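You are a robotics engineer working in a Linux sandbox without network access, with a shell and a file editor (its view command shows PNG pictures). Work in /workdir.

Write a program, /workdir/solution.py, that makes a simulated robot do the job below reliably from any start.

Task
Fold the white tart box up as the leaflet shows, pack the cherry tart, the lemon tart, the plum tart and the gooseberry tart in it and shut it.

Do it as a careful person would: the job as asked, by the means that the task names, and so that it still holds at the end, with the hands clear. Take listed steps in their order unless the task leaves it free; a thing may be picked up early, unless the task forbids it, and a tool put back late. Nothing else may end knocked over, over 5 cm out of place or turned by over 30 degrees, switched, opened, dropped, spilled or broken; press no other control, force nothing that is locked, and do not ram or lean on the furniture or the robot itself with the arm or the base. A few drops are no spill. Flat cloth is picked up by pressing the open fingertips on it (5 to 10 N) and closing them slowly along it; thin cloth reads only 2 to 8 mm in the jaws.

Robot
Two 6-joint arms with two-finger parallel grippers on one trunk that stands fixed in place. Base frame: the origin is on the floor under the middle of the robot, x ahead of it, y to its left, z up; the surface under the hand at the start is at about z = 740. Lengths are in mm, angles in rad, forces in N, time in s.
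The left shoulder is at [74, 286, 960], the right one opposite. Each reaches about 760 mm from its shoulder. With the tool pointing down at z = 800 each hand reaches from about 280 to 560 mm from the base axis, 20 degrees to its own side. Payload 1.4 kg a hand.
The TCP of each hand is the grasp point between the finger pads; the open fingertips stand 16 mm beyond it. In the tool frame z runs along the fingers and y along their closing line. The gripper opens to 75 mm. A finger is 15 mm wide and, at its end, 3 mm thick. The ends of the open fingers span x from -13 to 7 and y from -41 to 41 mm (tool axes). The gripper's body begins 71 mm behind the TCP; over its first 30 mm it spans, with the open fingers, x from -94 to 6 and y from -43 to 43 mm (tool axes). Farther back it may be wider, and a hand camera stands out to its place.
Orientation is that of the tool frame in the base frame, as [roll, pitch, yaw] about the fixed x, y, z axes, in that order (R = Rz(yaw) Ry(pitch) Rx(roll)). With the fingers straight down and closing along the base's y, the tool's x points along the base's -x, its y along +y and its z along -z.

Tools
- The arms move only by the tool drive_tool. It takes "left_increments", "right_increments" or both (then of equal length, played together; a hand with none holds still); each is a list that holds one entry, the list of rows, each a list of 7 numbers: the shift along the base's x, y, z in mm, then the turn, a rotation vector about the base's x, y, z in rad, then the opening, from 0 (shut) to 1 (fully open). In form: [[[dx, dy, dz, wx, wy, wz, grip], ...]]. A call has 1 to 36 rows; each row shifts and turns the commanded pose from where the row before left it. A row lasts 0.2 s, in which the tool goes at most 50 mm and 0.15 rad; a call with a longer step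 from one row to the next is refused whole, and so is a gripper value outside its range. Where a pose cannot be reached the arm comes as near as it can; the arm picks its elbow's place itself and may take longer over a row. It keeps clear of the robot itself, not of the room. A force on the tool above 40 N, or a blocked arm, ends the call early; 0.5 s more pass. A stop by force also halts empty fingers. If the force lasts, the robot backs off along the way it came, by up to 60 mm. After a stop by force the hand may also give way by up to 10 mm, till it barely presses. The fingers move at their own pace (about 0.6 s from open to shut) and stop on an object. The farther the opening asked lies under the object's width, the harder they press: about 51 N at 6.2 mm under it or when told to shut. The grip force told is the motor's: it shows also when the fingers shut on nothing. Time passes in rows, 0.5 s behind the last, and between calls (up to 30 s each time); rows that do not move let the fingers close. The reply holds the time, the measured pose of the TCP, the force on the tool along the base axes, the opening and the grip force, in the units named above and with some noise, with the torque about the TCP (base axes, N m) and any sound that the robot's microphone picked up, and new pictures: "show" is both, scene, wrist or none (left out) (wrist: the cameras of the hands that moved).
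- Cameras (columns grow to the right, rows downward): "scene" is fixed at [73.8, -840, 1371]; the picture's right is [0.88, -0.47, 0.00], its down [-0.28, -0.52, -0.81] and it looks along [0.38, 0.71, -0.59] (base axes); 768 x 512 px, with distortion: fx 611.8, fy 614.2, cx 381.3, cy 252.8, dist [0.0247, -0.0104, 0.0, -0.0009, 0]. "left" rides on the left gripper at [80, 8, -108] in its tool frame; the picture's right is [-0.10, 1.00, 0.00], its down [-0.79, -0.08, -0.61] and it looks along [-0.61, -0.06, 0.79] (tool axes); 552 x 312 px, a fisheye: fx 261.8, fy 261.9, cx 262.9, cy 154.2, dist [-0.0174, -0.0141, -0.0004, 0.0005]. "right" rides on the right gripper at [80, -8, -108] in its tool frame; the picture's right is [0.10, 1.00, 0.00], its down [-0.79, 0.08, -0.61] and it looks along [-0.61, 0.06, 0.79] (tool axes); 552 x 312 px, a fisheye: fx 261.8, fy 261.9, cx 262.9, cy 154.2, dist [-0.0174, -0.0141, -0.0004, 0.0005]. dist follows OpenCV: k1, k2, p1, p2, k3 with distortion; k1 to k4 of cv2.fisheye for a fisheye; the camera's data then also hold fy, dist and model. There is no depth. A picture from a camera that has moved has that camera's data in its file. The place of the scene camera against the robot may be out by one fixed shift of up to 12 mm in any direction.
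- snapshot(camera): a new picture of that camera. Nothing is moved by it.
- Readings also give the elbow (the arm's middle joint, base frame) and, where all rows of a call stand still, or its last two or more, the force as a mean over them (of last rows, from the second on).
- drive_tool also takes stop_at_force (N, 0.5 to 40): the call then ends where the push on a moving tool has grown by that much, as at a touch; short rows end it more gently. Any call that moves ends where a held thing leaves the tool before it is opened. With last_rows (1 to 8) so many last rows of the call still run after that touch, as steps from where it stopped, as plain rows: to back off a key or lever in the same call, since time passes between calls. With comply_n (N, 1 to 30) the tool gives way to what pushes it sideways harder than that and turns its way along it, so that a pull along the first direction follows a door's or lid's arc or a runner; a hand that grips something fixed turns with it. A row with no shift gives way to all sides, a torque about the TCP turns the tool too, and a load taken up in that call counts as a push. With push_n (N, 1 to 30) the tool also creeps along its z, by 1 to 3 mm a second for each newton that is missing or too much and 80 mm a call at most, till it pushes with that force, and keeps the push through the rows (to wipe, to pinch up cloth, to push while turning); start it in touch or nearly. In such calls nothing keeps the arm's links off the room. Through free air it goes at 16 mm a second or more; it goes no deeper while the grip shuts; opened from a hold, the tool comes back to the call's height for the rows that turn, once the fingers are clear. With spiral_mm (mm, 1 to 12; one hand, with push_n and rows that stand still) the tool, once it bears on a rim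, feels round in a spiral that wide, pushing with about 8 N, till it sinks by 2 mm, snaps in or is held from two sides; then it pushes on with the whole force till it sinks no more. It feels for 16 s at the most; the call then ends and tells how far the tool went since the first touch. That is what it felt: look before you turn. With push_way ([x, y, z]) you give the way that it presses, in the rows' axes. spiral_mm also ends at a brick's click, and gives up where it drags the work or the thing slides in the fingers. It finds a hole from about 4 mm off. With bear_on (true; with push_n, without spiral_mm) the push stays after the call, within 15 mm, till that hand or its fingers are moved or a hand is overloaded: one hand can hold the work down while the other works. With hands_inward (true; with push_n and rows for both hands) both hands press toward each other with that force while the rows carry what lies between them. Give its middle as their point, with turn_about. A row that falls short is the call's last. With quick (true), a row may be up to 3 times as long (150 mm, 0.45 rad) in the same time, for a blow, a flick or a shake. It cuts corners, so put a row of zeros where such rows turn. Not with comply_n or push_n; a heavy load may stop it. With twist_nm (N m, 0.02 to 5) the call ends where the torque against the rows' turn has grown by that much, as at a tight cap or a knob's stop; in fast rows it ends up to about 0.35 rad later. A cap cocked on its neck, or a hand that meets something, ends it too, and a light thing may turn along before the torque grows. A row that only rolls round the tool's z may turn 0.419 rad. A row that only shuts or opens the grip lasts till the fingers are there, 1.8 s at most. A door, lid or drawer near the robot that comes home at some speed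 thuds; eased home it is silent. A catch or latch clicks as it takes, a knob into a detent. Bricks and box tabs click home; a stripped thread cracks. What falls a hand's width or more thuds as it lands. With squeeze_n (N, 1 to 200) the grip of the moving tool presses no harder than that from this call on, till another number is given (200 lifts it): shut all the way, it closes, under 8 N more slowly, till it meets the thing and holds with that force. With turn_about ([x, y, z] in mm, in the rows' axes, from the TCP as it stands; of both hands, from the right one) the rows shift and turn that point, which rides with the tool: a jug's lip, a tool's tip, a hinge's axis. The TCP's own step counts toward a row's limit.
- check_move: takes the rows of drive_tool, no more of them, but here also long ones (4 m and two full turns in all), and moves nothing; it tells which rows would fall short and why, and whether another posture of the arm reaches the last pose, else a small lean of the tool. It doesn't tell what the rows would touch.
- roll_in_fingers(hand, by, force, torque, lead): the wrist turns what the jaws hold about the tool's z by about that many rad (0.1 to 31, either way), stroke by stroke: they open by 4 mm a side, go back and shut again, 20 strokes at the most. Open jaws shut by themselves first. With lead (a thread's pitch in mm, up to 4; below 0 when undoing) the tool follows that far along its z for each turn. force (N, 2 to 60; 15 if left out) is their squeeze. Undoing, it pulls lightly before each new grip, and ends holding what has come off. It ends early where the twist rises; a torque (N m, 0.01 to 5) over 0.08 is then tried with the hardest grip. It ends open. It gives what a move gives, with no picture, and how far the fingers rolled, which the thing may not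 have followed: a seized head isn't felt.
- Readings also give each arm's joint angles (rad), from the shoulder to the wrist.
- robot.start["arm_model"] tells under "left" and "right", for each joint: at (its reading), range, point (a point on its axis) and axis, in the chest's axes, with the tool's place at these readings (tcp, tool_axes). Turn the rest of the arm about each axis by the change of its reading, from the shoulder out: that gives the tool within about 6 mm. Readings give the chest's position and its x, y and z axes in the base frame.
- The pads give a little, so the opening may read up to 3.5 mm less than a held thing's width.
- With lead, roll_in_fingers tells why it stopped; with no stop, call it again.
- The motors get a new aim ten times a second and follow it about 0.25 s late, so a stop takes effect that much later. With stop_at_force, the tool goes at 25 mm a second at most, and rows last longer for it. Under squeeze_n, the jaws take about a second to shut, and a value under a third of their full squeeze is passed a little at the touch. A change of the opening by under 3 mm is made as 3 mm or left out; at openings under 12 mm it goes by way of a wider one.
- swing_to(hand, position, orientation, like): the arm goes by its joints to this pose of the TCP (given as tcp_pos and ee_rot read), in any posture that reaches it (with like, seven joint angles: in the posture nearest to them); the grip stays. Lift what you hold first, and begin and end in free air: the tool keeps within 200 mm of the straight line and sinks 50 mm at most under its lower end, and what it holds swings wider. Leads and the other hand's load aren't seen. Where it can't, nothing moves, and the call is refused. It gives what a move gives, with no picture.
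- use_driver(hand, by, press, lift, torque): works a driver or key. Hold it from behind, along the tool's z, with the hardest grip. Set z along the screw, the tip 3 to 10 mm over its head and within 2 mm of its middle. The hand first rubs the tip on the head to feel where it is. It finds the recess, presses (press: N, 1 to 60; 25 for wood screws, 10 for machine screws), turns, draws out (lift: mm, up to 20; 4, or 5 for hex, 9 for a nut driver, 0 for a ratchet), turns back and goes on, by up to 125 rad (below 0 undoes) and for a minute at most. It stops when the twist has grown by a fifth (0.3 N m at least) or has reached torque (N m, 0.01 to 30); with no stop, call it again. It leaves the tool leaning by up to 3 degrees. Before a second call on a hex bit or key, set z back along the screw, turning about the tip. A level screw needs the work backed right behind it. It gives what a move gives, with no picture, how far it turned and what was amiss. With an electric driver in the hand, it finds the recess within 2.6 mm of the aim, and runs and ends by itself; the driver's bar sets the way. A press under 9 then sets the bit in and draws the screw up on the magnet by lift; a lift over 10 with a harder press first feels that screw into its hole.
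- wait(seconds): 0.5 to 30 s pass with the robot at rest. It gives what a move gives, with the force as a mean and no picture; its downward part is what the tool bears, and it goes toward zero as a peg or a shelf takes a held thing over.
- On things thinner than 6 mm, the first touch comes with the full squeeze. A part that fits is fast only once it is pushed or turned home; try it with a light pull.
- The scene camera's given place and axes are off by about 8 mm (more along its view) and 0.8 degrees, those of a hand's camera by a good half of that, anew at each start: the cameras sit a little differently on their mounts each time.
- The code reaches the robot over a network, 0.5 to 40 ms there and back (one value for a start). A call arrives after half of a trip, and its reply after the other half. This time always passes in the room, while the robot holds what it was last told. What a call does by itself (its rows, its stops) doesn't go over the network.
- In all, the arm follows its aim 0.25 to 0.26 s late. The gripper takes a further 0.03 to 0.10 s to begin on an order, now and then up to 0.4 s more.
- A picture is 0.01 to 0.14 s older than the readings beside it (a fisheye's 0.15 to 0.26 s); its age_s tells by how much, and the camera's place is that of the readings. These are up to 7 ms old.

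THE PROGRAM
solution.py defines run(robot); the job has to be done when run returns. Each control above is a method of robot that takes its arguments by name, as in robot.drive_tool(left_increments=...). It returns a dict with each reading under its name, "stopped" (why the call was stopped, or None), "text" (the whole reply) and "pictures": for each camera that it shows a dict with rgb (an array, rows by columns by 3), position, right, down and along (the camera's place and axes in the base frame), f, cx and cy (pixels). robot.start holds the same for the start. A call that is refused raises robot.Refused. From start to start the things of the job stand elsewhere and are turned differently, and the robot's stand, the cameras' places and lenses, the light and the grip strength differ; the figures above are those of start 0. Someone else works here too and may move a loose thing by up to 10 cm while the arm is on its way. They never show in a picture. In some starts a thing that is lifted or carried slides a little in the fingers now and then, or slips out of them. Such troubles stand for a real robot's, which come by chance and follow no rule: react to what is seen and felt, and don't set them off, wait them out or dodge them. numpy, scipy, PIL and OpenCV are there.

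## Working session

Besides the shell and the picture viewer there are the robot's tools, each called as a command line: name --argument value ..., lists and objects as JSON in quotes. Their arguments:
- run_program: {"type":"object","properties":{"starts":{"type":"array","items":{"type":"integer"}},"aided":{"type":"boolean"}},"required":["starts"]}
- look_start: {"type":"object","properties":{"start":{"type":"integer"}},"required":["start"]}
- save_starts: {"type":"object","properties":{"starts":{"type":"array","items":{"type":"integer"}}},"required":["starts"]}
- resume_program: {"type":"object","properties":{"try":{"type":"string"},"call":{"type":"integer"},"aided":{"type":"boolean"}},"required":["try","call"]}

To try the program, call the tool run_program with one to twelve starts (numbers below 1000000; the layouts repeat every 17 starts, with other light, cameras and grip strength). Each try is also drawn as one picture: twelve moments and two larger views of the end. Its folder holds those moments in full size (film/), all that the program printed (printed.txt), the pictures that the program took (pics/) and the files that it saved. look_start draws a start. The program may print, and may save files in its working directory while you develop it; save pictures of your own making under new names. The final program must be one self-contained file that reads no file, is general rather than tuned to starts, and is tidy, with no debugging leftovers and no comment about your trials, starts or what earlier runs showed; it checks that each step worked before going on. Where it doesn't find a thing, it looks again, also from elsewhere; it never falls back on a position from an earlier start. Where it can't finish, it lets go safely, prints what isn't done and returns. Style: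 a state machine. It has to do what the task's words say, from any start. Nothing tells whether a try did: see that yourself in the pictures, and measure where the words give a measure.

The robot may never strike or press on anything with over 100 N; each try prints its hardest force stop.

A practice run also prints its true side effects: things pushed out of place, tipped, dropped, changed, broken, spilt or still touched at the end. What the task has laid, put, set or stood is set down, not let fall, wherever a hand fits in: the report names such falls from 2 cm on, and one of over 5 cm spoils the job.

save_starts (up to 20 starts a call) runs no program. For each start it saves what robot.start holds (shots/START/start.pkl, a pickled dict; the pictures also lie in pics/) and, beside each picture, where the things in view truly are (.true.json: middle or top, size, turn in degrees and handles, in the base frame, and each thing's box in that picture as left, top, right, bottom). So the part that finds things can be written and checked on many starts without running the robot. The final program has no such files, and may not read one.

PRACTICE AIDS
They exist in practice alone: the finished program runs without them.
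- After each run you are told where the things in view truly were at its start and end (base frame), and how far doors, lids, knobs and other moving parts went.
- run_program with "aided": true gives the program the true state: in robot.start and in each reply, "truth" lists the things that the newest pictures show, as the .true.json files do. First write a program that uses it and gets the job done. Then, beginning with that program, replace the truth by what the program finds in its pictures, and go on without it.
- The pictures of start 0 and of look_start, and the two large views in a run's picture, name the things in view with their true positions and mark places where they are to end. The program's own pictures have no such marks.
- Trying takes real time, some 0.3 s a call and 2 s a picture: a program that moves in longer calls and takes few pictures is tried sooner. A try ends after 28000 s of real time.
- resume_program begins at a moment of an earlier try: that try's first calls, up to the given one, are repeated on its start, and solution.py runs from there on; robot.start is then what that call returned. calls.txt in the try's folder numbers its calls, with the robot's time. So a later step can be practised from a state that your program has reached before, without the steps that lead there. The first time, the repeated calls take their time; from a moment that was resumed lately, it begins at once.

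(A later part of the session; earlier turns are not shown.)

run_program --starts '[14,13,9,11]' --aided true

```text
start 14: the program ran to its end; ended at 554 s after 334 calls; force stops 0; side effects: none; picture: runs/079_start14/film.png
truly, at the start (base frame, mm): white tart box middle [415.0, 49.0, 741.0], turned 170.0 degrees; cherry tart middle [439.0, 442.0, 750.0], turned 147.0 degrees; white tart box inside top [414.0, 47.0, 743.0], turned 170.0 degrees; lemon tart middle [543.0, 374.0, 750.0], turned -117.0 degrees; plum tart middle [332.0, -359.0, 750.0], turned -134.0 degrees; gooseberry tart middle [640.0, -308.0, 750.0], turned 64.0 degrees; white tart box right front ear middle [330.0, 179.0, 741.0], turned to -0.0 degrees (shut 90.0, open 0.0); white tart box wall top middle [440.0, 187.0, 741.0], turned to -0.0 degrees (shut 90.0, open 0.0); white tart box front wall middle [435.0, 159.0, 741.0], turned to -0.0 degrees (shut 90.0, open 0.0); white tart box inner wall middle [445.0, 215.0, 741.0], turned to -0.0 degrees (shut 90.0, open 0.0); white tart box right lid wing middle [279.0, -153.0, 741.0], turned to 0.0 degrees (shut 90.0, open 0.0); white tart box right side middle [309.0, 68.0, 741.0], turned to -0.0 degrees (shut 90.0, open 0.0); white tart box right back ear middle [289.0, -42.0, 741.0], turned to 0.0 degrees (shut 90.0, open 0.0); white tart box lid middle [375.0, -167.0, 741.0], turned to 0.0 degrees (shut 90.0, open 0.0); white tart box back wall middle [394.0, -62.0, 741.0], turned to -0.0 degrees (shut 90.0, open 0.0); white tart box lid flap middle [356.0, -268.0, 741.0], turned to 0.0 degrees (shut 90.0, open 0.0)
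truly, at the end (base frame, mm): white tart box middle [388.0, 17.0, 742.0], turned -179.0 degrees; cherry tart middle [439.0, 442.0, 750.0], turned 147.0 degrees; white tart box inside top [388.0, 15.0, 743.0], turned -179.0 degrees; lemon tart middle [543.0, 374.0, 750.0], turned -117.0 degrees; plum tart middle [392.0, -437.0, 750.0], turned -142.0 degrees; gooseberry tart middle [640.0, -308.0, 750.0], turned 64.0 degrees; white tart box lid flap middle [396.0, -304.0, 742.0], turned to 0.0 degrees (shut 90.0, open 0.0); white tart box right lid wing middle [297.0, -208.0, 742.0], turned to 0.0 degrees (shut 90.0, open 0.0); white tart box lid middle [393.0, -202.0, 741.0], turned to 0.0 degrees (shut 90.0, open 0.0); white tart box inner wall middle [383.0, 187.0, 742.0], turned to -0.0 degrees (shut 90.0, open 0.0); white tart box right front ear middle [299.0, 127.0, 767.0], turned to 0.0 degrees (shut 90.0, open 0.0); white tart box wall top middle [384.0, 158.0, 742.0], turned to -0.0 degrees (shut 90.0, open 0.0); white tart box left lid wing middle [490.0, -203.0, 742.0], turned to 0.0 degrees (shut 90.0, open 0.0); white tart box right back ear middle [304.0, -97.0, 767.0], turned to 0.0 degrees (shut 90.0, open 0.0); white tart box front wall middle [385.0, 129.0, 742.0], turned to 0.0 degrees (shut 90.0, open 0.0); white tart box back wall middle [391.0, -95.0, 741.0], turned to -0.0 degrees (shut 90.0, open 0.0)
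truly, parts that move: white tart box right front ear turns from 90 (shut) to 0 (open) degrees: -0 at the start, -0 to -0 on the way, 0 at the end; white tart box wall top turns from 90 (shut) to 0 (open) degrees: -0 at the start, -0 to -0 on the way, -0 at the end; white tart box front wall turns from 90 (shut) to 0 (open) degrees: -0 at the start, -0 to -0 on the way, 0 at the end; white tart box inner wall turns from 90 (shut) to 0 (open) degrees: -0 at the start, -0 to -0 on the way, -0 at the end; white tart box right lid wing turns from 90 (shut) to 0 (open) degrees: 0 at the start, 0 to 0 on the way, 0 at the end; white tart box right side turns from 90 (shut) to 0 (open) degrees: -0 at the start, -0 to 132.8 on the way, 78.8 at the end; white tart box right back ear turns from 90 (shut) to 0 (open) degrees: 0 at the start, 0 to 0 on the way, 0 at the end; white tart box lid turns from 90 (shut) to 0 (open) degrees: 0 at the start, 0 to 0 on the way, 0 at the end
Stopped: could not raise the far side. Not done: raise the far side, raise the near side, fold in the far back ear, fold in the far front ear, fold in the near back ear, fold in the near front ear, crease the inner wall, raise the front wall, lock the front wall, fold the far wing, fold the near wing, fold the flap, crease the back wall, raise the lid, pack the tarts, shut the lid, press the lid home.

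start 13: the program ran to its end; ended at 337 s after 223 calls; force stops 0; side effects: none; picture: runs/079_start13/film.png
truly, at the start (base frame, mm): white tart box middle [366.0, 30.0, 741.0], turned -178.0 degrees; cherry tart middle [486.0, 382.0, 750.0], turned -74.0 degrees; white tart box inside top [366.0, 28.0, 743.0], turned -178.0 degrees; lemon tart middle [306.0, 267.0, 750.0], turned 4.0 degrees; plum tart middle [325.0, -472.0, 750.0], turned -168.0 degrees; gooseberry tart middle [413.0, -368.0, 750.0], turned 69.0 degrees; white tart box front wall middle [362.0, 142.0, 741.0], turned to -0.0 degrees (shut 90.0, open 0.0); white tart box right front ear middle [255.0, 138.0, 741.0], turned to -0.0 degrees (shut 90.0, open 0.0); white tart box right side middle [259.0, 26.0, 741.0], turned to -0.0 degrees (shut 90.0, open 0.0); white tart box wall top middle [361.0, 171.0, 741.0], turned to -0.0 degrees (shut 90.0, open 0.0); white tart box inner wall middle [360.0, 199.0, 741.0], turned to -0.0 degrees (shut 90.0, open 0.0); white tart box left front ear middle [469.0, 146.0, 741.0], turned to -0.0 degrees (shut 90.0, open 0.0); white tart box left side middle [473.0, 33.0, 741.0], turned to -0.0 degrees (shut 90.0, open 0.0); white tart box right back ear middle [263.0, -86.0, 741.0], turned to 0.0 degrees (shut 90.0, open 0.0); white tart box right lid wing middle [277.0, -196.0, 741.0], turned to 0.0 degrees (shut 90.0, open 0.0); white tart box back wall middle [370.0, -83.0, 741.0], turned to -0.0 degrees (shut 90.0, open 0.0)
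truly, at the end (base frame, mm): white tart box middle [363.0, 31.0, 742.0], turned -178.0 degrees; cherry tart middle [486.0, 382.0, 750.0], turned -74.0 degrees; white tart box inside top [363.0, 29.0, 743.0], turned -178.0 degrees; lemon tart middle [306.0, 267.0, 750.0], turned 4.0 degrees; plum tart middle [325.0, -472.0, 750.0], turned -168.0 degrees; gooseberry tart middle [413.0, -368.0, 750.0], turned 69.0 degrees; white tart box lid flap middle [376.0, -291.0, 741.0], turned to 0.0 degrees (shut 90.0, open 0.0); white tart box right lid wing middle [275.0, -196.0, 742.0], turned to 0.0 degrees (shut 90.0, open 0.0); white tart box inner wall middle [356.0, 200.0, 742.0], turned to -0.0 degrees (shut 90.0, open 0.0); white tart box lid middle [372.0, -188.0, 741.0], turned to 0.0 degrees (shut 90.0, open 0.0); white tart box wall top middle [358.0, 172.0, 742.0], turned to -0.0 degrees (shut 90.0, open 0.0); white tart box right front ear middle [255.0, 139.0, 754.0], turned to 0.0 degrees (shut 90.0, open 0.0); white tart box front wall middle [359.0, 143.0, 742.0], turned to 0.0 degrees (shut 90.0, open 0.0); white tart box left lid wing middle [469.0, -188.0, 742.0], turned to 0.0 degrees (shut 90.0, open 0.0); white tart box right back ear middle [264.0, -85.0, 754.0], turned to 0.0 degrees (shut 90.0, open 0.0); white tart box left front ear middle [466.0, 147.0, 742.0], turned to 0.0 degrees (shut 90.0, open 0.0)
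truly, parts that move: white tart box front wall turns from 90 (shut) to 0 (open) degrees: -0 at the start, -0 to -0 on the way, 0 at the end; white tart box right front ear turns from 90 (shut) to 0 (open) degrees: -0 at the start, -0 to -0 on the way, 0 at the end; white tart box right side turns from 90 (shut) to 0 (open) degrees: -0 at the start, -0 to 65.4 on the way, 29.2 at the end; white tart box wall top turns from 90 (shut) to 0 (open) degrees: -0 at the start, -0 to -0 on the way, -0 at the end; white tart box inner wall turns from 90 (shut) to 0 (open) degrees: -0 at the start, -0 to -0 on the way, -0 at the end; white tart box left front ear turns from 90 (shut) to 0 (open) degrees: -0 at the start, -0 to -0 on the way, 0 at the end; white tart box left side turns from 90 (shut) to 0 (open) degrees: -0 at the start, -0 to -0 on the way, 0 at the end; white tart box right back ear turns from 90 (shut) to 0 (open) degrees: 0 at the start, 0 to 0 on the way, 0 at the end
Stopped: could not raise a side. Not done: raise a side, raise the far side, raise the near side, fold in the far back ear, fold in the far front ear, fold in the near back ear, fold in the near front ear, crease the inner wall, raise the front wall, lock the front wall, fold the far wing, fold the near wing, fold the flap, crease the back wall, raise the lid, pack the tarts, shut the lid, press the lid home.

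start 9: the program ran to its end; ended at 1635 s after 794 calls; force stops 0; side effects: none; picture: runs/079_start9/film.png
truly, at the start (base frame, mm): white tart box middle [417.0, 9.0, 741.0], turned -163.0 degrees; cherry tart middle [307.0, 273.0, 750.0], turned 173.0 degrees; white tart box inside top [418.0, 8.0, 743.0], turned -163.0 degrees; lemon tart middle [459.0, 341.0, 750.0], turned -108.0 degrees; plum tart middle [340.0, -315.0, 750.0], turned 61.0 degrees; gooseberry tart middle [498.0, -465.0, 750.0], turned 66.0 degrees; white tart box right back ear middle [349.0, -129.0, 741.0], turned to 0.0 degrees (shut 90.0, open 0.0); white tart box right lid wing middle [391.0, -232.0, 741.0], turned to 0.0 degrees (shut 90.0, open 0.0); white tart box right front ear middle [282.0, 85.0, 741.0], turned to -0.0 degrees (shut 90.0, open 0.0); white tart box back wall middle [451.0, -98.0, 741.0], turned to -0.0 degrees (shut 90.0, open 0.0); white tart box lid middle [483.0, -200.0, 741.0], turned to 0.0 degrees (shut 90.0, open 0.0); white tart box right side middle [315.0, -23.0, 741.0], turned to -0.0 degrees (shut 90.0, open 0.0); white tart box wall top middle [375.0, 144.0, 741.0], turned to -0.0 degrees (shut 90.0, open 0.0); white tart box front wall middle [384.0, 116.0, 741.0], turned to -0.0 degrees (shut 90.0, open 0.0); white tart box inner wall middle [367.0, 171.0, 741.0], turned to -0.0 degrees (shut 90.0, open 0.0); white tart box lid flap middle [513.0, -298.0, 741.0], turned to 0.0 degrees (shut 90.0, open 0.0)
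truly, at the end (base frame, mm): white tart box middle [364.0, 0.0, 741.0], turned 178.0 degrees; white tart box wall top middle [367.0, 83.0, 793.0], turned to 78.2 degrees (shut 90.0, open 0.0); white tart box front wall middle [367.0, 86.0, 767.0], turned to 89.6 degrees (shut 90.0, open 0.0); white tart box inner wall middle [367.0, 79.0, 769.0], turned to 100.8 degrees (shut 90.0, open 0.0); white tart box lid flap middle [366.0, 75.0, 770.0], turned to 86.8 degrees (shut 90.0, open 0.0); white tart box back wall middle [361.0, -88.0, 767.0], turned to 87.6 degrees (shut 90.0, open 0.0); white tart box right side middle [282.0, 3.0, 767.0], turned to 89.3 degrees (shut 90.0, open 0.0); white tart box right lid wing middle [286.0, -2.0, 772.0], turned to 87.9 degrees (shut 90.0, open 0.0); white tart box lid middle [364.0, -7.0, 792.0], turned to 92.9 degrees (shut 90.0, open 0.0)
truly, parts that move: white tart box right back ear turns from 90 (shut) to 0 (open) degrees: 0 at the start, 0 to 151.6 on the way, 89.6 at the end; white tart box right lid wing turns from 90 (shut) to 0 (open) degrees: 0 at the start, 0 to 149.9 on the way, 87.9 at the end; white tart box right front ear turns from 90 (shut) to 0 (open) degrees: -0 at the start, -0 to 152.1 on the way, 89.6 at the end; white tart box back wall turns from 90 (shut) to 0 (open) degrees: -0 at the start, -0.2 to 90.5 on the way, 87.6 at the end; white tart box lid turns from 90 (shut) to 0 (open) degrees: 0 at the start, -6.5 to 92.9 on the way, 92.9 at the end; white tart box right side turns from 90 (shut) to 0 (open) degrees: -0 at the start, -0 to 132.2 on the way, 89.3 at the end; white tart box wall top turns from 90 (shut) to 0 (open) degrees: -0 at the start, -0.1 to 79.9 on the way, 78.2 at the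 end; white tart box front wall turns from 90 (shut) to 0 (open) degrees: -0 at the start, -1.9 to 91.4 on the way, 89.6 at the end
The box is folded, packed and shut.

start 11: the program ran to its end; ended at 499 s after 300 calls; force stops 0; side effects: none; picture: runs/079_start11/film.png
truly, at the start (base frame, mm): white tart box middle [456.0, 37.0, 741.0], turned -177.0 degrees; cherry tart middle [392.0, 442.0, 750.0], turned 79.0 degrees; white tart box inside top [456.0, 35.0, 743.0], turned -177.0 degrees; lemon tart middle [623.0, 300.0, 750.0], turned -90.0 degrees; plum tart middle [535.0, -403.0, 750.0], turned -133.0 degrees; gooseberry tart middle [393.0, -406.0, 750.0], turned 123.0 degrees; white tart box right front ear middle [343.0, 144.0, 741.0], turned to -0.0 degrees (shut 90.0, open 0.0); white tart box right side middle [349.0, 31.0, 741.0], turned to 0.0 degrees (shut 90.0, open 0.0); white tart box front wall middle [450.0, 149.0, 741.0], turned to -0.0 degrees (shut 90.0, open 0.0); white tart box wall top middle [449.0, 178.0, 741.0], turned to -0.0 degrees (shut 90.0, open 0.0); white tart box inner wall middle [447.0, 206.0, 741.0], turned to -0.0 degrees (shut 90.0, open 0.0); white tart box right back ear middle [355.0, -80.0, 741.0], turned to 0.0 degrees (shut 90.0, open 0.0); white tart box lid flap middle [474.0, -284.0, 741.0], turned to 0.0 degrees (shut 90.0, open 0.0); white tart box left front ear middle [557.0, 155.0, 741.0], turned to -0.0 degrees (shut 90.0, open 0.0); white tart box right lid wing middle [372.0, -191.0, 741.0], turned to 0.0 degrees (shut 90.0, open 0.0); white tart box back wall middle [462.0, -75.0, 741.0], turned to -0.0 degrees (shut 90.0, open 0.0)
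truly, at the end (base frame, mm): white tart box middle [371.0, -10.0, 742.0], turned -179.0 degrees; cherry tart middle [392.0, 442.0, 750.0], turned 79.0 degrees; white tart box inside top [371.0, -12.0, 743.0], turned -179.0 degrees; lemon tart middle [623.0, 300.0, 750.0], turned -90.0 degrees; plum tart middle [535.0, -403.0, 750.0], turned -133.0 degrees; gooseberry tart middle [393.0, -406.0, 750.0], turned 123.0 degrees; white tart box lid flap middle [380.0, -332.0, 742.0], turned to 0.0 degrees (shut 90.0, open 0.0); white tart box right lid wing middle [280.0, -235.0, 742.0], turned to 0.0 degrees (shut 90.0, open 0.0); white tart box lid middle [377.0, -229.0, 741.0], turned to 0.0 degrees (shut 90.0, open 0.0); white tart box inner wall middle [367.0, 159.0, 742.0], turned to -0.0 degrees (shut 90.0, open 0.0); white tart box right back ear middle [286.0, -124.0, 766.0], turned to 0.0 degrees (shut 90.0, open 0.0); white tart box left lid wing middle [474.0, -230.0, 742.0], turned to 0.0 degrees (shut 90.0, open 0.0); white tart box wall top middle [368.0, 131.0, 742.0], turned to -0.0 degrees (shut 90.0, open 0.0); white tart box right front ear middle [280.0, 100.0, 766.0], turned to 0.1 degrees (shut 90.0, open 0.0); white tart box back wall middle [374.0, -122.0, 742.0], turned to -0.0 degrees (shut 90.0, open 0.0); white tart box front wall middle [368.0, 102.0, 742.0], turned to 0.0 degrees (shut 90.0, open 0.0)
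truly, parts that move: white tart box right front ear turns from 90 (shut) to 0 (open) degrees: -0 at the start, -0 to 0.1 on the way, 0.1 at the end; white tart box right side turns from 90 (shut) to 0 (open) degrees: 0 at the start, 0 to 124.8 on the way, 73.5 at the end; white tart box front wall turns from 90 (shut) to 0 (open) degrees: -0 at the start, -0 to 0.1 on the way, 0 at the end; white tart box wall top turns from 90 (shut) to 0 (open) degrees: -0 at the start, -0 to -0 on the way, -0 at the end; white tart box inner wall turns from 90 (shut) to 0 (open) degrees: -0 at the start, -0 to -0 on the way, -0 at the end; white tart box right back ear turns from 90 (shut) to 0 (open) degrees: 0 at the start, 0 to 0 on the way, 0 at the end; white tart box lid flap turns from 90 (shut) to 0 (open) degrees: 0 at the start, 0 to 0 on the way, 0 at the end; white tart box left front ear turns from 90 (shut) to 0 (open) degrees: -0 at the start, -0 to -0 on the way, 0 at the end
Stopped: could not raise the far side. Not done: raise the far side, raise the near side, fold in the far back ear, fold in the far front ear, fold in the near back ear, fold in the near front ear, crease the inner wall, raise the front wall, lock the front wall, fold the far wing, fold the near wing, fold the flap, crease the back wall, raise the lid, pack the tarts, shut the lid, press the lid home.
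```

```bash
cd /workdir/w/src; cat a_arm.py c_move.py
```

```text
"""Folds the white tart box, packs the four tarts in it and shuts it.

Lengths are in mm, forces in N, joint angles in rad; tool and fold angles are in degrees.
"""
import copy
import functools
import itertools
from collections import Counter, namedtuple

import cv2
import numpy as np
from scipy.spatial.distance import cdist
from scipy.spatial.transform import Rotation

X, Y, Z = np.eye(3)
TABLE = 740.0
HANDS = ('left', 'right')


class Trouble(Exception):
    """The job cannot go on."""


class Upset(Exception):
    """Things are not as the step in hand took them to be."""


# ---------------------------------------------------------------- geometry

def vec(*v):
    return np.array(v, float)


def unit(v):
    return v / (np.linalg.norm(v, axis=-1, keepdims=True) + 1e-12)


def sin(deg):
    return np.sin(np.radians(deg))


def cos(deg):
    return np.cos(np.radians(deg))


def rot(w):
    return cv2.Rodrigues(np.array(w, float))[0]


def turn(axis, deg):
    return rot(axis * np.radians(deg))


def rotvec(R):
    return Rotation.from_matrix(R).as_rotvec()


def ori(yaw=0, pitch=0, roll=0):
    """Tool axes: fingers down and camera toward -x at zero; pitch leans the hand to the camera's side."""
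    return turn(Z, yaw) @ turn(X, roll) @ turn(Y, 180 - pitch)


def other(hand):
    return HANDS[hand == 'left']


# ---------------------------------------------------------------- the arms

JOINTS = [0, 1, 3, 4, 5, 6]
SERVO = vec(80, 80, 80, 10, 10, 10) * 1000
FLEX = vec(0.05, 0.05, 0.12, 0.07, 0.07, 0.1) / SERVO
FRICTION = vec(3.5, 12, 7.5, 6.5, 7.5, 5.5) / 1000
LEVER = vec(1.5, 2, 1.5, 1, 1, 0.5)
SHOULDER, UPPER, FORE, WRIST, ELBOW_SET = 20.0, 264.0, 252.24, 74.0, 0.2402
WRIST_IN_TOOL = vec(-44.05, 0, -166.3)
OPEN = 75.0
TIP = vec(0, 0, 16)
PALM = vec(-94, 0, -62)

# Spheres that wrap a hand and forearm: link, centre, radius, and the way they ride with the fingers.
HULL = np.array(
    [(0, x, s * y, z, r, s * ride) for s in (-1, 1) for x, y, z, r, ride in (
        (-3, 2, 10, 7, 1), (-7, 6, -18, 11, 1), (-5, 14, -46, 12, 1), (-35, 8, -42, 12, 1),
        (-90, 25, -62, 7, -1), (2, 33, -76, 6, 1), (-50, 44, -86, 8, 0), (-92, 33, -82, 9, 0))]
    + [(0, -44, 0, -100, 28, 0), (0, -43, 0, -159, 32, 0), (0, 88, 0, -124, 15, 0), (0, 40, 0, -125, 9, 0),
       (1, 72, 0, 0, 32, 0), (1, 13, 0, 4, 31, 0), (2, 0, 8, 8, 48, 0), (2, 0, 70, 50, 31, 0),
       (3, 0, 9, -14, 49, 0), (3, 0, 0, -95, 32, 0), (3, 0, 0, -170, 30, 0)])
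HULL_LINK, HULL_RADIUS = HULL[:, 0].astype(int), HULL[:, 4]

Way = namedtuple('Way', 'at R opening force point', defaults=(np.zeros(3), TIP))
Way.__doc__ = 'The tool with axes R, its own spot `point` at `at`, exerting `force` there.'


class Arm:
    """One arm: its kinematics, what is known of its errors, and what it was last told."""

    def __init__(self, name, start):
        self.name = name
        self.side = 1 if name == 'left' else -1
        self.root = vec(60, 300 * self.side, 960)
        self.limits = np.array(start['arm_model'][name]['range'])[JOINTS]
        self.errors = np.zeros(18)
        self.holding = None
        self.read(start)
        self.let_go()

    def read(self, reply):
        self.q = np.array(reply[self.name + '_joint angles'])[JOINTS]
        self.tcp = np.array(reply[self.name + '_tcp_pos'])
        self.axes = Rotation.from_euler('xyz', reply[self.name + '_ee_rot']).as_matrix()
        self.opening = reply[self.name + '_opening']

    def let_go(self):
        """Takes the present readings as the command, as the robot does after a stop."""
        self.command = self.tcp, self.axes
        self.aim = self.q.copy()
        self.lead = np.zeros(6)
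        self.torque = np.zeros(6)
        self.force = np.zeros(3)
        self.asked = min(self.opening, OPEN)

    @property
    def offset(self):
        return self.errors[:6] + self.errors[6:12]

    def true_joints(self):
        return self.q + self.offset - FLEX * self.torque

    def forward(self, q):
        """The TCP, the tool's axes, and a point on and the direction of each joint's axis."""
        s = self.side
        out = vec(np.cos(q[0]), -s * np.sin(q[0]), 0)
        across = vec(-out[1], out[0], 0)
        link = lambda a: np.sin(a) * out + np.cos(a) * Z
        shoulder = self.root + SHOULDER * out
        elbow = shoulder + UPPER * link(q[1])
        cuff = elbow + FORE * link(q[1] + q[2] - ELBOW_SET)
        lean = q[1] + q[2] + q[3]
        wrist = cuff + WRIST * link(lean)
        n = link(lean + np.pi / 2)
        z = np.sin(q[4]) * link(lean) - s * np.cos(q[4]) * across
        m = np.cos(q[4]) * s * link(lean) + np.sin(q[4]) * across
        c6, s6 = np.cos(q[5]), s * np.sin(q[5])
        R = np.array([c6 * n - s6 * m, s6 * n + c6 * m, z]).T
        return (wrist - R @ WRIST_IN_TOOL, R, np.array([self.root, shoulder, elbow, cuff, wrist, wrist]),
                np.array([-s * Z, across, across, across, -s * n, -s * z]))

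    def inverse(self, tcp, R):
        """The joint angles for a pose, and the reach that is left over."""
        s = self.side
        w = tcp + R @ WRIST_IN_TOOL - self.root
        a = np.arctan2(w[1], w[0])
        out, across, z = vec(np.cos(a), np.sin(a), 0), vec(-np.sin(a), np.cos(a), 0), R[:, 2]
        lean = np.arctan2(z @ out, z[2]) % (2 * np.pi)
        n = np.cos(lean) * out - np.sin(lean) * Z
        r, h = w @ out - SHOULDER - WRIST * np.sin(lean), w[2] - WRIST * np.cos(lean)
        d = np.hypot(r, h)
        bend = np.arccos(np.clip((d * d - UPPER ** 2 - FORE ** 2) / (2 * UPPER * FORE), -1, 1))
        up = np.arctan2(r, h) - np.arctan2(FORE * np.sin(bend), UPPER + FORE * np.cos(bend))
        q = vec(-s * a, up, bend + ELBOW_SET, lean - up - bend - ELBOW_SET,
                np.arccos(np.clip(-s * z @ across, -1, 1)), s * np.arctan2(n @ R[:, 1], n @ R[:, 0]))
        return q, UPPER + FORE - d

    def solve(self, way):
        """True joint angles and joint torques for a way point, and how far it is from being out of reach."""
        q, spare = self.inverse(way.at - way.R @ way.point, way.R)
        torque = np.zeros(6)
        if np.any(way.force):
            _, _, points, axes = self.forward(q)
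            torque = np.cross(axes, way.at - points) @ way.force
        told = q - self.offset + (FLEX + 1 / SERVO) * torque
        low, high = np.minimum(told, q - self.offset + 0.03), np.maximum(told, q - self.offset - 0.03)
        room = min((low - self.limits[:, 0]).min(), (self.limits[:, 1] - high).min(), low[2] - ELBOW_SET - 0.2)
        return q, torque, min(200 * room + min(spare, 0), 100 * (0.52 - np.linalg.norm(torque / SERVO * LEVER)))

    def links(self, q):
        """Origins and axes of the tool, the wrist, the cuff and the forearm."""
        tcp, R, points, axes = self.forward(q)
        pairs = ((self.side * axes[4], R[:, 2]), (axes[3], unit(points[4] - points[3])),
                 (axes[3], unit(points[3] - points[2])))
        return points[[0, 4, 3, 3]] + np.outer([1, 0, 0, 0], tcp - points[0]), \
            np.array([R] + [np.array([x, np.cross(z, x), z]).T for x, z in pairs])

    def hull(self, q, opening):
        origins, frames = self.links(q)
        centres = HULL[:, 1:4] + np.outer(HULL[:, 5], Y) * opening / 2
        return origins[HULL_LINK] + np.einsum('nij,nj->ni', frames[HULL_LINK], centres)

    def here(self, point=TIP):
        """The way point that the arm is holding."""
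        tcp, R = self.forward(self.aim + self.offset)[:2]
        return Way(tcp + R @ point, R, self.asked, self.force, point)

    def shortfall(self, way):
        """How far the tool is from a way point, and the further force that would take it there."""
        tcp, R, points, axes = self.forward(self.true_joints())
        miss = way.at - tcp - R @ way.point
        J = np.cross(axes, way.at - points)
        return miss, np.linalg.solve(J.T @ (J * (FLEX + 1 / SERVO)[:, None]), miss)

    def row(self, way):
        """The drive row that takes the arm on to a way point, with friction and give allowed for."""
        q, self.torque, _ = self.solve(way)
        aim = q - self.offset
        self.lead = np.clip(self.lead + 8 * (aim - self.aim), -FRICTION, FRICTION)
        self.aim, self.force, self.asked = aim, way.force, way.opening
        tcp, R = self.forward(aim + self.lead + (FLEX + 1 / SERVO) * self.torque)[:2]
        row = [*(tcp - self.command[0]), *rotvec(R @ self.command[1].T), 0 if self.holding else np.clip(way.opening / OPEN, 0, 1)]
        self.command = tcp, R
        return np.array(row)

    def correct(self):
        """Makes up for what the joints fell short of their aim in free air; gives the miss at the fingertips."""
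        miss = self.aim - self.q
        wrong = np.abs(miss) > 0.0015
        overshot = np.where(miss * self.lead < 0, 0.4 * miss.clip(-0.008, 0.008), 0)
        self.command = self.forward(self.aim + self.lead - (miss - overshot) * wrong)[:2]
        self.lead = np.where(wrong, np.sign(miss) * FRICTION, self.lead)
        (a, A), (b, B) = self.forward(self.aim)[:2], self.forward(self.q)[:2]
        return np.linalg.norm(a - b + (A - B) @ TIP)


# ---------------------------------------------------------------- moving

def between(a, b, step, twist):
    """How many rows it takes from one way point to the next."""
    return max(1, int(np.ceil(max(
        np.linalg.norm(b.at - a.at) / step, np.linalg.norm(rotvec(b.R @ a.R.T)) / twist,
        np.linalg.norm(b.force - a.force) / 2.5))))


def blend(a, b, share):
    return Way(a.at + (b.at - a.at) * share, rot(rotvec(b.R @ a.R.T) * share) @ a.R, b.opening,
               a.force + (b.force - a.force) * share, b.point)


def by_point(way, point):
    """The same way point, told by another spot of the tool."""
    return way._replace(at=way.at + way.R @ (point - way.point), point=point)


class Rig:
    """The robot's two arms and cameras."""

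    def __init__(self, robot):
        self.robot = robot
        self.arms = {h: Arm(h, robot.start) for h in HANDS}
        self.box = Tracker(self.arms, robot.start)
        self.table = Table(self.box)
        self.clicks = 0

    def take(self, reply):
        for arm in self.arms.values():
            arm.read(reply)
        self.clicks += str(reply.get('heard')).count('click')
        return reply

    def drive(self, ways, **options):
        """Drives one row to each way point; tells whether all were played."""
        rows = {h: [] for h in ways}
        for i in range(max(len(w) for w in ways.values())):
            steps = {h: self.arms[h].row(w[min(i, len(w) - 1)]) for h, w in ways.items()}
            parts = 1 + int(max(max(np.linalg.norm(s[:3]) / 49, np.linalg.norm(s[3:6]) / 0.148) for s in steps.values()))
            for h, step in steps.items():
                rows[h] += [np.r_[step[:6] / parts, step[6]].tolist()] * parts
        for first in range(0, len(rows[h]), 36):
            calls = {h + '_increments': [rows[h][first:first + 36]] for h in ways}
            reply = self.take(self.robot.drive_tool(**calls, show='none', **options))
            if reply['stopped'] or 'out of reach' in reply['text']:
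                for h in ways:
                    self.arms[h].let_go()
                return False
        return True

    def follow(self, paths, step=30.0, twist=0.11, **options):
        """Takes the hands along straight lines through their way points, in step with each other."""
        rows = {h: [] for h in paths}
        now = {h: self.arms[h].here() for h in paths}
        for i in range(max(len(p) for p in paths.values())):
            goals = {h: p[min(i, len(p) - 1)] for h, p in paths.items()}
            now = {h: by_point(now[h], goals[h].point) for h in paths}
            count = max(between(now[h], goals[h], step, twist) for h in paths)
            for h in paths:
                rows[h] += [blend(now[h], goals[h], (k + 1) / count) for k in range(count)]
            now = goals
        return self.drive(rows, **options)

    def push_along(self, hand, ways, most, **options):
        """Follows way points against a load, pushing harder, up to `most`, wherever the tool falls short."""
        extra = np.zeros(3)
        for way in ways:
            for _ in range(3):
                force = way.force + extra
                force *= min(1, most / (np.linalg.norm(force) + 1e-6))
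                if not self.follow({hand: [way._replace(force=force)]}, step=8, **options):
                    return False
                miss, wanting = self.arms[hand].shortfall(way)
                extra = force - way.force + 0.7 * wanting * min(1, 5 / np.linalg.norm(wanting))
                if np.linalg.norm(miss) < 5:
                    break
        return True

    def swing(self, goals):
        """Takes the hands to their goals by even turns of the joints."""
        ends = {h: (self.arms[h].aim + self.arms[h].offset, self.arms[h].solve(g)[0]) for h, g in goals.items()}
        pace = vec(0.06, 0.06, 0.07, 0.09, 0.11, 0.11)
        count = 1 + int(max(np.linalg.norm((b - a) / pace) for a, b in ends.values()))
        return self.drive({h: [Way(*self.arms[h].forward(q)[:2], goals[h].opening, point=np.zeros(3))
                               for q in np.linspace(a, b, count + 1)[1:]] for h, (a, b) in ends.items()})

    def view(self, hand):
        view = View(self.robot.snapshot(camera=hand)['pictures'][hand], self.box.arms_from(hand))
        self.box.forget_play(hand)
        self.box.see_fingers(hand, view)
        return view

    def settle(self, goals):
        """Brings hands that are in free air right to their way points."""
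        self.follow({h: [goal] for h, goal in goals.items()})
        for _ in range(3):
            if max([self.arms[h].correct() for h in goals]) < 1.0:
                break
            self.drive({h: [goal] for h, goal in goals.items()})
```

```bash
cd /workdir/w/src; cat d_plan.py
```

```text
# ---------------------------------------------------------------- ways of working the card

SIDES = ('far side', 'near side')
EARS = ('far back ear', 'far front ear', 'near back ear', 'near front ear')
WINGS = ('far wing', 'near wing')
BEND_TO = {'side': 149, 'rim': 161, 'wing': 157, 'flap': 114}


def rest_angle(bent):
    """Where a crease comes to rest after it has been bent this far."""
    return max(0.0, 0.55 * bent - 5)


def fold_steps(length, inside, start, most, end):
    """Fold angle, roll and opening while the outer finger turns a panel over, the inner one standing `inside`."""
    height, roll, stuck, steps = length * sin(start), 0.0, True, []
    for angle in np.arange(start, end, 2.0):
        edge = vec(inside + length * cos(angle), length * sin(angle))
        on_face = np.degrees(np.arctan2(27 * sin(angle) + 1.5, inside + 27 * cos(angle)))
        if angle - roll < 90:
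            stuck = stuck and np.hypot(*edge) > height + 5 and angle - roll <= 60
            if stuck:
                wanted = np.degrees(np.arctan2(edge[1], edge[0]) - np.arcsin(height / np.hypot(*edge)))
                if wanted > most and angle - roll < 50:
                    break
                stuck = wanted <= most
                roll = min(wanted, most)
            else:
                roll = min(most, max(roll, min(roll + 1.5, on_face)))
            width = edge @ vec(cos(roll), sin(roll))
        else:
            roll = min(roll + 1.5, most, on_face)
            width = inside * sin(angle) / sin(angle - roll)
            if inside * sin(roll) / sin(angle - roll) < 14 or edge @ vec(cos(roll), sin(roll)) < 4:
                break
        steps.append((angle, roll, width + 1.5 * sin(min(angle, 90))))
    return steps


def reach_and_bend(box, name):
    """How far a panel reaches from its crease and how far it is bent; the rim counts with the inner wall."""
    names = ['rim', 'inner'] if name == 'rim' else [name]
    return sum(PANELS[n].length for n in names) - 3 * (name == 'rim'), sum(box[n] for n in names)


class Bite:
    """One hand across a crease: the inner finger pins the card down, the outer one turns the panel over."""

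    def __init__(self, box, name, hand, along, flip, pitch, most):
        self.name, self.hand, self.variant = name, hand, (hand, along, flip, pitch, most)
        panel, (length, start) = PANELS[name], reach_and_bend(box, name)
        self.touched = [p.name for p in FOLDS if panel.index in p.chain] + [n for n in PANELS if 'ear' in n and name == 'rim']
        start = np.clip(start, 0, 80)
        flat = start < 7
        out, axis = box.R @ panel.out, box.R @ panel.axis
        crease = box.at(panel.hinge * np.abs(panel.out) + along * np.abs(panel.axis) + Z * CARD)
        R = box.R @ ori(flip + 90 * abs(panel.out[0]), pitch)
        corner = 7 if pitch > 0 else -10
        if flat:
            R = turn(Z, 10 * np.sign(corner * np.cross(out, R[:, 0])[2])) @ R
        sense = np.sign(out @ R[:, 1])
        inside = min(OPEN - 4 - length * cos(start), length + 9)
        end = BEND_TO[name.split()[-1]]
        steps = fold_steps(length, inside, start, min(most, 24) if flat and name != 'rim' else most, end)
        self.reached = steps[-1][0]
        pinning, self.squeeze, lead = (25, 17, 12) if flat else (19, 10, 8) if start < 50 else (14, 14, 3)

        def way(roll, width, asked, press=0.0, lift=0.0, share=1.0, aside=0.0):
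            pin = Way(crease - (inside + 1.5 - aside) * out + lift * Z, turn(axis, roll) @ R, asked,
                      -press * Z - press * np.clip(0.22 - roll / 120, 0, 0.22) * out,
                      vec(corner, -sense * (width / 2 + 1.5), 16))
            return by_point(pin, pin.point * (1, 2 * share - 1, 1))

        dip, aside = -4.0 if flat else -1.0, 10 * sin(start)
        self.hover = way(0, OPEN, OPEN, lift=max(45, length * sin(start) + 20), aside=aside)
        self.near = way(dip, OPEN, OPEN, lift=11, aside=aside)
        self.land = [way(dip, OPEN, OPEN, lift=5), way(dip, OPEN, OPEN, 5, share=0.6),
                     way(dip, OPEN, OPEN, pinning, share=0.85)]
        asked, marks = OPEN, steps[:1]
        for step in steps:
            if abs(step[1] - marks[-1][1]) > 3.5 or marks[-1][2] - step[2] > 3.5 or step is steps[-1]:
                marks.append(step)
        self.work = [way(dip * part, steps[0][2], steps[0][2] - min(less, lead), pinning, share=0.85) for part, less in (
            (1, 4), (0.95, 4), (0.9, 4), (0.8, 8), (0.65, 8), (0.5, 12), (0.35, 12), (0.2, 12))[::1 if flat else 3]]
        for angle, roll, width in marks:
            wanted = width - np.interp(angle - roll, (25, 80), (lead, 1))
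            if wanted < asked - 3:
                asked = wanted
            self.work.append(way(roll, width, asked, pinning))
        self.axis, self.out, self.crease, self.sense, self.corner = axis, out, crease, sense, corner
        if inside > length + 4 and end > 160:
            self.reached, grip = 180, inside - 29
            self.work += [way(12, grip + 1, grip, 12, share=0.6), way(6, grip, grip, 16, share=0.3),
                          way(2, grip, grip, 18, share=0.15), way(1, grip, grip, 18, share=0.15)]
            marks = [(0, 17, 64), (0, 23, grip + 14), (0, 23, grip + 4), (0, 16, grip - 4), (0, 6, grip - 8)]
        else:
            marks = marks[::-3][::-1]
        self.leave = [way(roll, min(OPEN, width + 8), min(OPEN, width + 8), 12) for _, roll, width in marks[::-1]]
        self.leave += [way(0, OPEN, OPEN, 8), way(0, OPEN, OPEN, lift=5), way(0, OPEN, OPEN, lift=15, aside=aside),
                       way(0, OPEN, OPEN, lift=72, aside=aside)]

    def ways(self):
        return [self.hover, self.near, self.land[-1]] + self.work[::-3] + self.leave[::2]


def bites(box, names):
    along = {'side': (0, -30, 30, -60, 60), 'wing': (-232, -208, -258), 'flap': (0, -40, 40), 'rim': (0, -10, 10)}
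    pitches = lambda name: (-5, 5) if reach_and_bend(box, name)[1] < 7 else (-5, 5, -20, 20)
    for most in (38, 33, 29, 22):
        yield [Bite(box, name, *variant, most) for name in names
               for variant in itertools.product(HANDS, along[name.split()[-1]], (0, 180), pitches(name))]


class Hold:
    """Shut fingers press the carton down."""
    touched = ()

    def __init__(self, box, hand, v, yaw, pitch, roll, force=12):
        self.hand, self.variant = hand, (hand, v, yaw, pitch, roll, force)
        R = box.R @ turn(X, roll) @ ori(yaw, pitch)
        way = lambda lift, press=0: Way(box.at(0, v, CARD + lift), R, 0, -press * Z, vec(7 if pitch > 0 else -3, 0, 16))
        self.hover, self.near, self.press = way(75), way(10), way(0, force)

    def ways(self):
        return [self.hover, self.press]


def holds(box, hand, places, force=12):
    side = 1 if hand == 'left' else -1
    return [Hold(box, hand, v, side * yaw, pitch, -side * roll, force)
            for v, yaw, pitch, roll in itertools.product(places, (-70, -35, 0, 35), (5, 20), (0, 15, 28))]


class Carry:
    """The jaws take a side wall by its upper edge and slide the whole carton to another place."""

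    def __init__(self, box, goal, name, hand, along, flip, pitch):
        self.hand, self.variant = hand, (name, hand, along, flip, pitch)
        side = PANELS[name]
        self.touched = tuple(PANELS)

        def way(share, opening, out=0.0, stand=max(box[name], 80)):
            twin = box.moved(share * (goal - box.origin), -share * box.yaw)
            at, R = twin.placed(name, (114 + out) * side.out + along * Y, {name: stand})
            return Way(at, R @ turn(side.axis, -90) @ ori(90 + flip, pitch), opening, point=np.zeros(3))

        self.hover, self.near = way(0, OPEN, 70, box[name]), way(0, 30, 0, box[name])
        self.take = [self.near._replace(opening=0)] * 6
        self.work = [way(share, 0) for share in np.linspace(0, 1, 5)]
        self.leave = [way(1, 30)] * 3 + [way(1, 30, 45), way(1, OPEN, 70)]

    def ways(self):
        return [self.hover, self.near] + self.work + self.leave[-1:]


def carries(box, goal):
    sides = [name for name in SIDES if box[name] > 45]
    for places in ((15,), (-15, 45)):
        yield [Carry(box, goal, *variant) for variant in itertools.product(sides, HANDS, places, (0, 180), (-15, 0, 15, 30))]


class EarTwist:
    """The jaws take an ear by its upper edge and turn it about its crease."""

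    def __init__(self, box, name, hand, flip, lean, upright, ahead):
        self.name, self.hand, self.variant = name, hand, (hand, flip, lean, upright, ahead)
        ear = PANELS[name]
        side = FOLDS[ear.parent - 1]
        self.touched = (name, side.name)
        down = -cos(lean) * side.out - sin(lean) * ear.out
        axes = np.array([np.cross(flip * Z, down), flip * Z, down]).T

        def way(angle, opening, lift=0.0, lead=0.0, stand=upright):
            at = box.placed(name, 132 * side.out + ear.hinge * Y + 33 * ear.out, {name: angle, side.name: stand})[0]
            R = box.placed(name, ear.hinge, {name: angle + lead, side.name: stand})[1] @ axes
            return Way(at + lift * Z, R, opening, point=vec(-4, 0, 0))

        first, stand = np.clip(box[name], 0, 90), box[side.name]
        self.hover, self.near = (way(first, OPEN, 60, ahead, stand), way(first, 36, 0, ahead, stand))
        self.take = [way(first + ahead / 2, 0, 0, ahead / 2, stand)] * 6
        self.work = [way(angle, 0) for angle in np.linspace(first + ahead + 8, 152, 14)]
        self.leave = [way(angle, 0) for angle in (135, 120, 105, 90)] + [way(88, 30)] * 3 + [way(88, 30, 40),
                                                                                        way(88, OPEN, 60)]

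    def ways(self):
        return [self.hover, self.near] + self.work[::-3] + self.leave[-1:]


def ear_twists(box, name):
    for ahead in (0, 18, 32):
        yield [EarTwist(box, name, *variant, ahead)
               for variant in itertools.product(HANDS, (1, -1), (0, 14, -14, 26), (78, 87))]


class Lift:
    """The jaws take a panel that stands up, and by it raise the wall that it hangs on."""

    def __init__(self, box, wall, name, hand, along, pitch, pivot, high):
        self.hand, self.variant = hand, (name, hand, along, pitch, pivot, high)
        self.touched = [p.name for p in FOLDS if INDEX[wall] in p.chain]
        panel, first, bent = PANELS[name], box[wall], box[name]
        least, weight = (42, 4.5) if wall == 'front' else (85, 1.8)

        def way(raised, bent, opening, out=0.0, pull=0.0):
            spot = along * np.abs(panel.axis) + panel.hinge * np.abs(panel.out) + (panel.length - 20 + out) * panel.out
            at, R = box.placed(name, spot, {wall: raised, name: bent})
            normal = box.placed(wall, spot, {wall: raised})[1][:, 2]
            R = R @ turn(panel.axis, -90) @ ori(90 * abs(panel.out[0]), pitch + pivot * raised / high)
            return Way(at, R, opening, pull * normal, np.zeros(3))

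        self.rest, last = rest_angle(high), min(bent, 1.45 * least + 5)
        self.hover, self.near = way(first, bent, OPEN, 65), way(first, bent, 34)
        self.take = [way(first, bent, 0)] * 6
        self.work = [way(first + (high - first) * k, bent + (least - bent) * k, 0, pull=weight * min(1, 3 * k))
                     for k in np.linspace(0, 1, 8)[1:]]
        self.leave = [way(raised, (last + least) / 2, 0) for raised in ((high + self.rest) / 2, self.rest - 5)]
        self.leave += [way(self.rest - 5, last, opening, out) for opening, out in [(34, 0)] * 3 + [(34, 45), (OPEN, 65)]]

    def ways(self):
        return [self.hover, self.near] + self.work[::-3] + self.leave[-1:]


def lifts(box, wall):
    if wall == 'front':
        yield [Lift(box, wall, 'inner', 'left', u, pitch, 0, 62) for u in (0, -14, 14) for pitch in (5, 18, -10)]
    else:
        for high in (80, 66, 54):
            yield [Lift(box, wall, name, 'right', -232, pitch, end - pitch, high)
                   for name in ('near wing', 'far wing') for pitch in (5, 20) for end in (35, 52)]


class WallRoll:
    """One finger pushes the front wall upright, the other rolls the inner wall over the ears.

    The jaws then hold both walls together while the palm presses the tabs down into their slots.
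    """
    touched = ('front', 'rim', 'inner', 'near front ear', 'far front ear', 'near side', 'far side')

    def __init__(self, box, hand, u, pitch):
        self.hand, self.variant = hand, (hand, u, pitch)
        crease = PANELS['front'].hinge[1]

        def way(inward, z, opening, lean, push=(0, 0), pitch=pitch):
            tip = vec(7 if pitch > 0 else -10, -(opening / 2 + 1.5), 16)
            return Way(box.at(u, crease - inward, z), box.R @ turn(X, -lean) @ ori(0, pitch), opening,
                       box.R @ vec(0, -push[0], push[1]), tip)

        def behind(front, lean, push):
            return way(46.5 * cos(lean) - 48 * cos(front) - 2, 46.5 * sin(lean) + 48 * sin(front), 45, lean, push)

        front, tilt = box['front'], box['front'] + box['rim'] + box['inner'] - 90
        over = lambda a, off=42: way(off * sin(a) - 58 * cos(front), off * cos(a) + 1.5 + 58 * sin(front), 45, 42)
        self.hover, self.near = over(tilt - 14, 95)._replace(opening=OPEN), over(tilt - 22)
        self.roll = [over(a) for a in np.linspace(tilt, 45, 3)]
        self.roll += [behind(a, np.interp(a, (55, 83), (42, 28)), np.interp(a, (front, 65), (0, 4.5)) * vec(sin(a), cos(a)))
                      for a in np.linspace(front + 8, 83, 5)]
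        self.roll += [way(35, 58, 43, 18, (3, -5)), way(34, 49, 41, 12, (2, -10)), way(30, 40, 35, 10, (1, -14)),
                      way(25, 32, 28, 6, (0, -14)), way(18, 26, 19, 2, (0, -8))]
        self.pinch = [way(9.5, 24, 9.5, 0, (0, -4))._replace(opening=0)] * 8
        self.tilt = by_point(way(9.5, 30, 9.5, 0, pitch=-28)._replace(opening=0), PALM)
        self.press = [self.tilt._replace(at=self.tilt.at * (1, 1, 0) + (TABLE + 55) * Z, force=-f * Z) for f in (10, 21, 25)]
        self.leave = [self.tilt] + [self.tilt._replace(opening=30)] * 2 + [way(20, 72, 31, 0, pitch=-15), way(42, 110, OPEN, 0)]

    def ways(self):
        return [self.hover, self.near] + self.roll[::2] + self.pinch[:1] + self.press[-1:] + self.leave[-2:]


def wall_rolls(box):
    yield [WallRoll(box, 'left', -50, pitch) for pitch in (-5, 5, -15)]


class Stop:
    """Two fingertips stand against the front wall, so that the carton cannot slide away."""
    touched = ('front', 'rim', 'inner', 'near front ear', 'far front ear')

    def __init__(self, box, hand, yaw, pitch, roll):
        self.hand, self.variant = hand, (hand, yaw, pitch, roll)
        R = box.R @ turn(Y, roll) @ ori(yaw, pitch)
        way = lambda v, z: Way(box.at(0, v, z), R, 50, point=vec(7 if pitch < 0 else -13, 0, 16))
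        self.hover, self.near, self.press = way(118, 95)._replace(opening=OPEN), way(104, 38), way(90, 38)
        self.leave = [self.near, way(150, 60), way(160, 130)]

    def ways(self):
        return [self.hover, self.press, self.leave[-1]]


def stops(box, hand):
    return [Stop(box, hand, yaw, pitch, roll) for yaw, pitch in ((90, -25), (90, -35), (-90, 50)) for roll in (0, -8)]


class LidPush:
    """A fingertip pushes the lid from behind: first to stand the back wall up, later to bring the lid over.

    For that the jaws are open, and the rear finger ends against the back wall.
    """
    touched = ('back', 'lid', 'flap', 'near wing', 'far wing')

    def __init__(self, box, shutting, hand, pitch):
        self.hand, self.variant = hand, (hand, pitch)
        opening = OPEN * shutting

        def way(back, lid, along, lean, off=0.0, push=0.0):
            at, R = box.placed('lid', vec(0, -135.8 - along, -1.5 - off), {'back': back, 'lid': lid})
            return Way(at, box.R @ turn(X, lean) @ ori(0, pitch), opening, push * R[:, 2], vec(0, opening / 2 + 2, 16))

        back, lid = box['back'], box['lid']
        if shutting:
            self.hover, self.near = way(back, lid, 175, 40, 45), way(back, lid, 100, 45, 25)
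            self.work = [way(back + (90 - back) * k, max(lid, 28 * k), 90 - 36 * k, 45 - 3 * k, 8 - 8 * k, 2 * k)
                         for k in np.linspace(0, 1, 5)]
            self.work += [way(*step, 0, 2.5) for step in ((90, 42, 55, 42), (90, 52, 60, 40), (89, 59, 63, 39))
                          if step[1] > lid]
            self.home = way(88, 65, 67, 39.5, 0, 2)
            self.leave = [self.home._replace(at=self.home.at + box.R @ vec(0, -25, up), force=0 * Z) for up in (15, 90)]
        else:
            self.near = way(back, lid, 178, 35, 25)
            self.hover = self.near._replace(at=self.near.at + box.R @ vec(0, -15, 70))
            self.work = [way(back + 4, lid, 152, 35, 14)] + [
                way(a, lid + 15 * k, 150 - 35 * k, 35, 14 - 14 * k, 1.5)
                for a, k in zip(np.linspace(back + 14, 88, 5), np.linspace(0, 1, 5))]
            self.home = way(91, 34, 85, 30, 0, 3)
            self.leave = [way(90, 25, 100, 33), way(70, 20, 125, 38), way(42, 15, 150, 42, 10), way(42, 15, 200, 35, 30)]

    def ways(self):
        return [self.hover, self.near] + self.work[::2] + [self.home, self.leave[-1]]


def lid_pushes(box, shutting):
    yield [LidPush(box, shutting, 'right', pitch) for pitch in (5, 20, -10)]


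class Tuck:
    """One finger brings the lid down while the other bends the flap in behind the front wall."""
    touched = tuple(PANELS)

    def __init__(self, box, hand, pitch):
        self.hand, self.variant = hand, (hand, pitch)
        flap = min(box['flap'], 85)

        def way(lid, flap, lever, down=0.0, inward=0.0, off=0.0):
            folds = {'back': 88, 'lid': lid, 'flap': flap}
            upper = box.placed('lid', vec(0, -271, -1.5 - off), folds)[0]
            lower = box.placed('flap', vec(0, -298.8 - lever, -1.5 - off), folds)[0]
            _, v, z = (upper - lower) @ box.R
            R = box.R @ turn(X, -np.degrees(np.arctan2(z, -v))) @ ori(0, pitch)
            return Way((upper + lower) / 2, R, min(np.hypot(v, z), OPEN), box.R @ vec(0, -inward, -down),
                       vec(7 if pitch > 0 else -10, 0, 16))

        self.near = way(62, flap, 44, off=10)._replace(opening=OPEN)
        self.hover = self.near._replace(at=self.near.at + box.R @ vec(0, 10, 30))
        self.work = [way(68, flap + 3, 37, 1), way(69, (flap + 110) / 2, 33, 1.5, 1.5), way(70, 110, 28, 1.5, 3.5),
                     way(76, 108, 26, 2, 3.5), way(80, 102, 25, 3, 3)]
        last = way(80, 92, 25, off=3)
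        self.leave = [last._replace(at=last.at + box.R @ vec(0, v, z)) for v, z in ((0, 0), (6, 12), (20, 60))]

    def ways(self):
        return [self.hover] + self.work[::2] + self.leave[-1:]


def tucks(box):
    yield [Tuck(box, 'left', pitch) for pitch in (5, 18, -10)]


class LidPress:
    """Shut fingertips press the lid home."""
    touched = tuple(PANELS)

    def __init__(self, box, hand, yaw, pitch):
        self.hand, self.variant = hand, (hand, yaw, pitch)
        way = lambda z, press=0: Way(box.at(0, 55, z), box.R @ ori(yaw, pitch), 0, -press * Z, vec(7, 0, 16))
        self.hover, self.near = way(150)._replace(opening=OPEN), way(90)
        self.work = [way(72, 3), way(62, 4), way(55, 4)]
        self.leave = [way(56), way(75), way(110), self.hover]

    def ways(self):
        return [self.hover, self.work[-1]]


def lid_presses(box):
    yield [LidPress(box, 'left', yaw, pitch) for yaw in (0, -35) for pitch in (5, 20)]


GRIP = vec(-3, 0, 0)
SLOTS = [vec(u, v, CARD) for v in (-38, 26) for u in (33, -33)]


class Grasp:
    """The jaws stand on both sides of a tart's rim, to take it or to set it down."""
    touched = ()

    def __init__(self, foot, name, hand, yaw, pitch, opening, grip=GRIP):
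        self.foot, self.tart, self.hand, self.variant = foot, name, hand, (name, hand, yaw, pitch, opening)
        R = ori(yaw, pitch)
        way = lambda up, back=0: Way(foot + (TART_HEIGHT + up) * Z - back * R[:, 2], R, opening, point=grip)
        boxed = opening < OPEN
        self.hover, self.near, self.down = way(50 + 20 * boxed, 50), way(36 + 32 * boxed), way(0)

    def ways(self):
        return [self.hover, self.near, blend(self.near, self.down, 0.7), self.down]


def grasps(foot, name, arm, pitch, opening, headings=(0, -25, 25, -50, 50, -90, 90)):
    """Grasps whose heading is told from the line between the arm's root and the tart."""
    x, y, _ = foot - arm.root
    return [Grasp(foot, name, arm.name, np.degrees(np.arctan2(y, x)) + heading, pitch, opening) for heading in headings]


def boxed_grasps(box, foot, name, arm, pitch):
    return [Grasp(foot, name, arm.name, box.yaw + yaw + more, pitch, 64) for yaw in (45, -45, 135, -135)
            for more in (0, -15, 15)]
```

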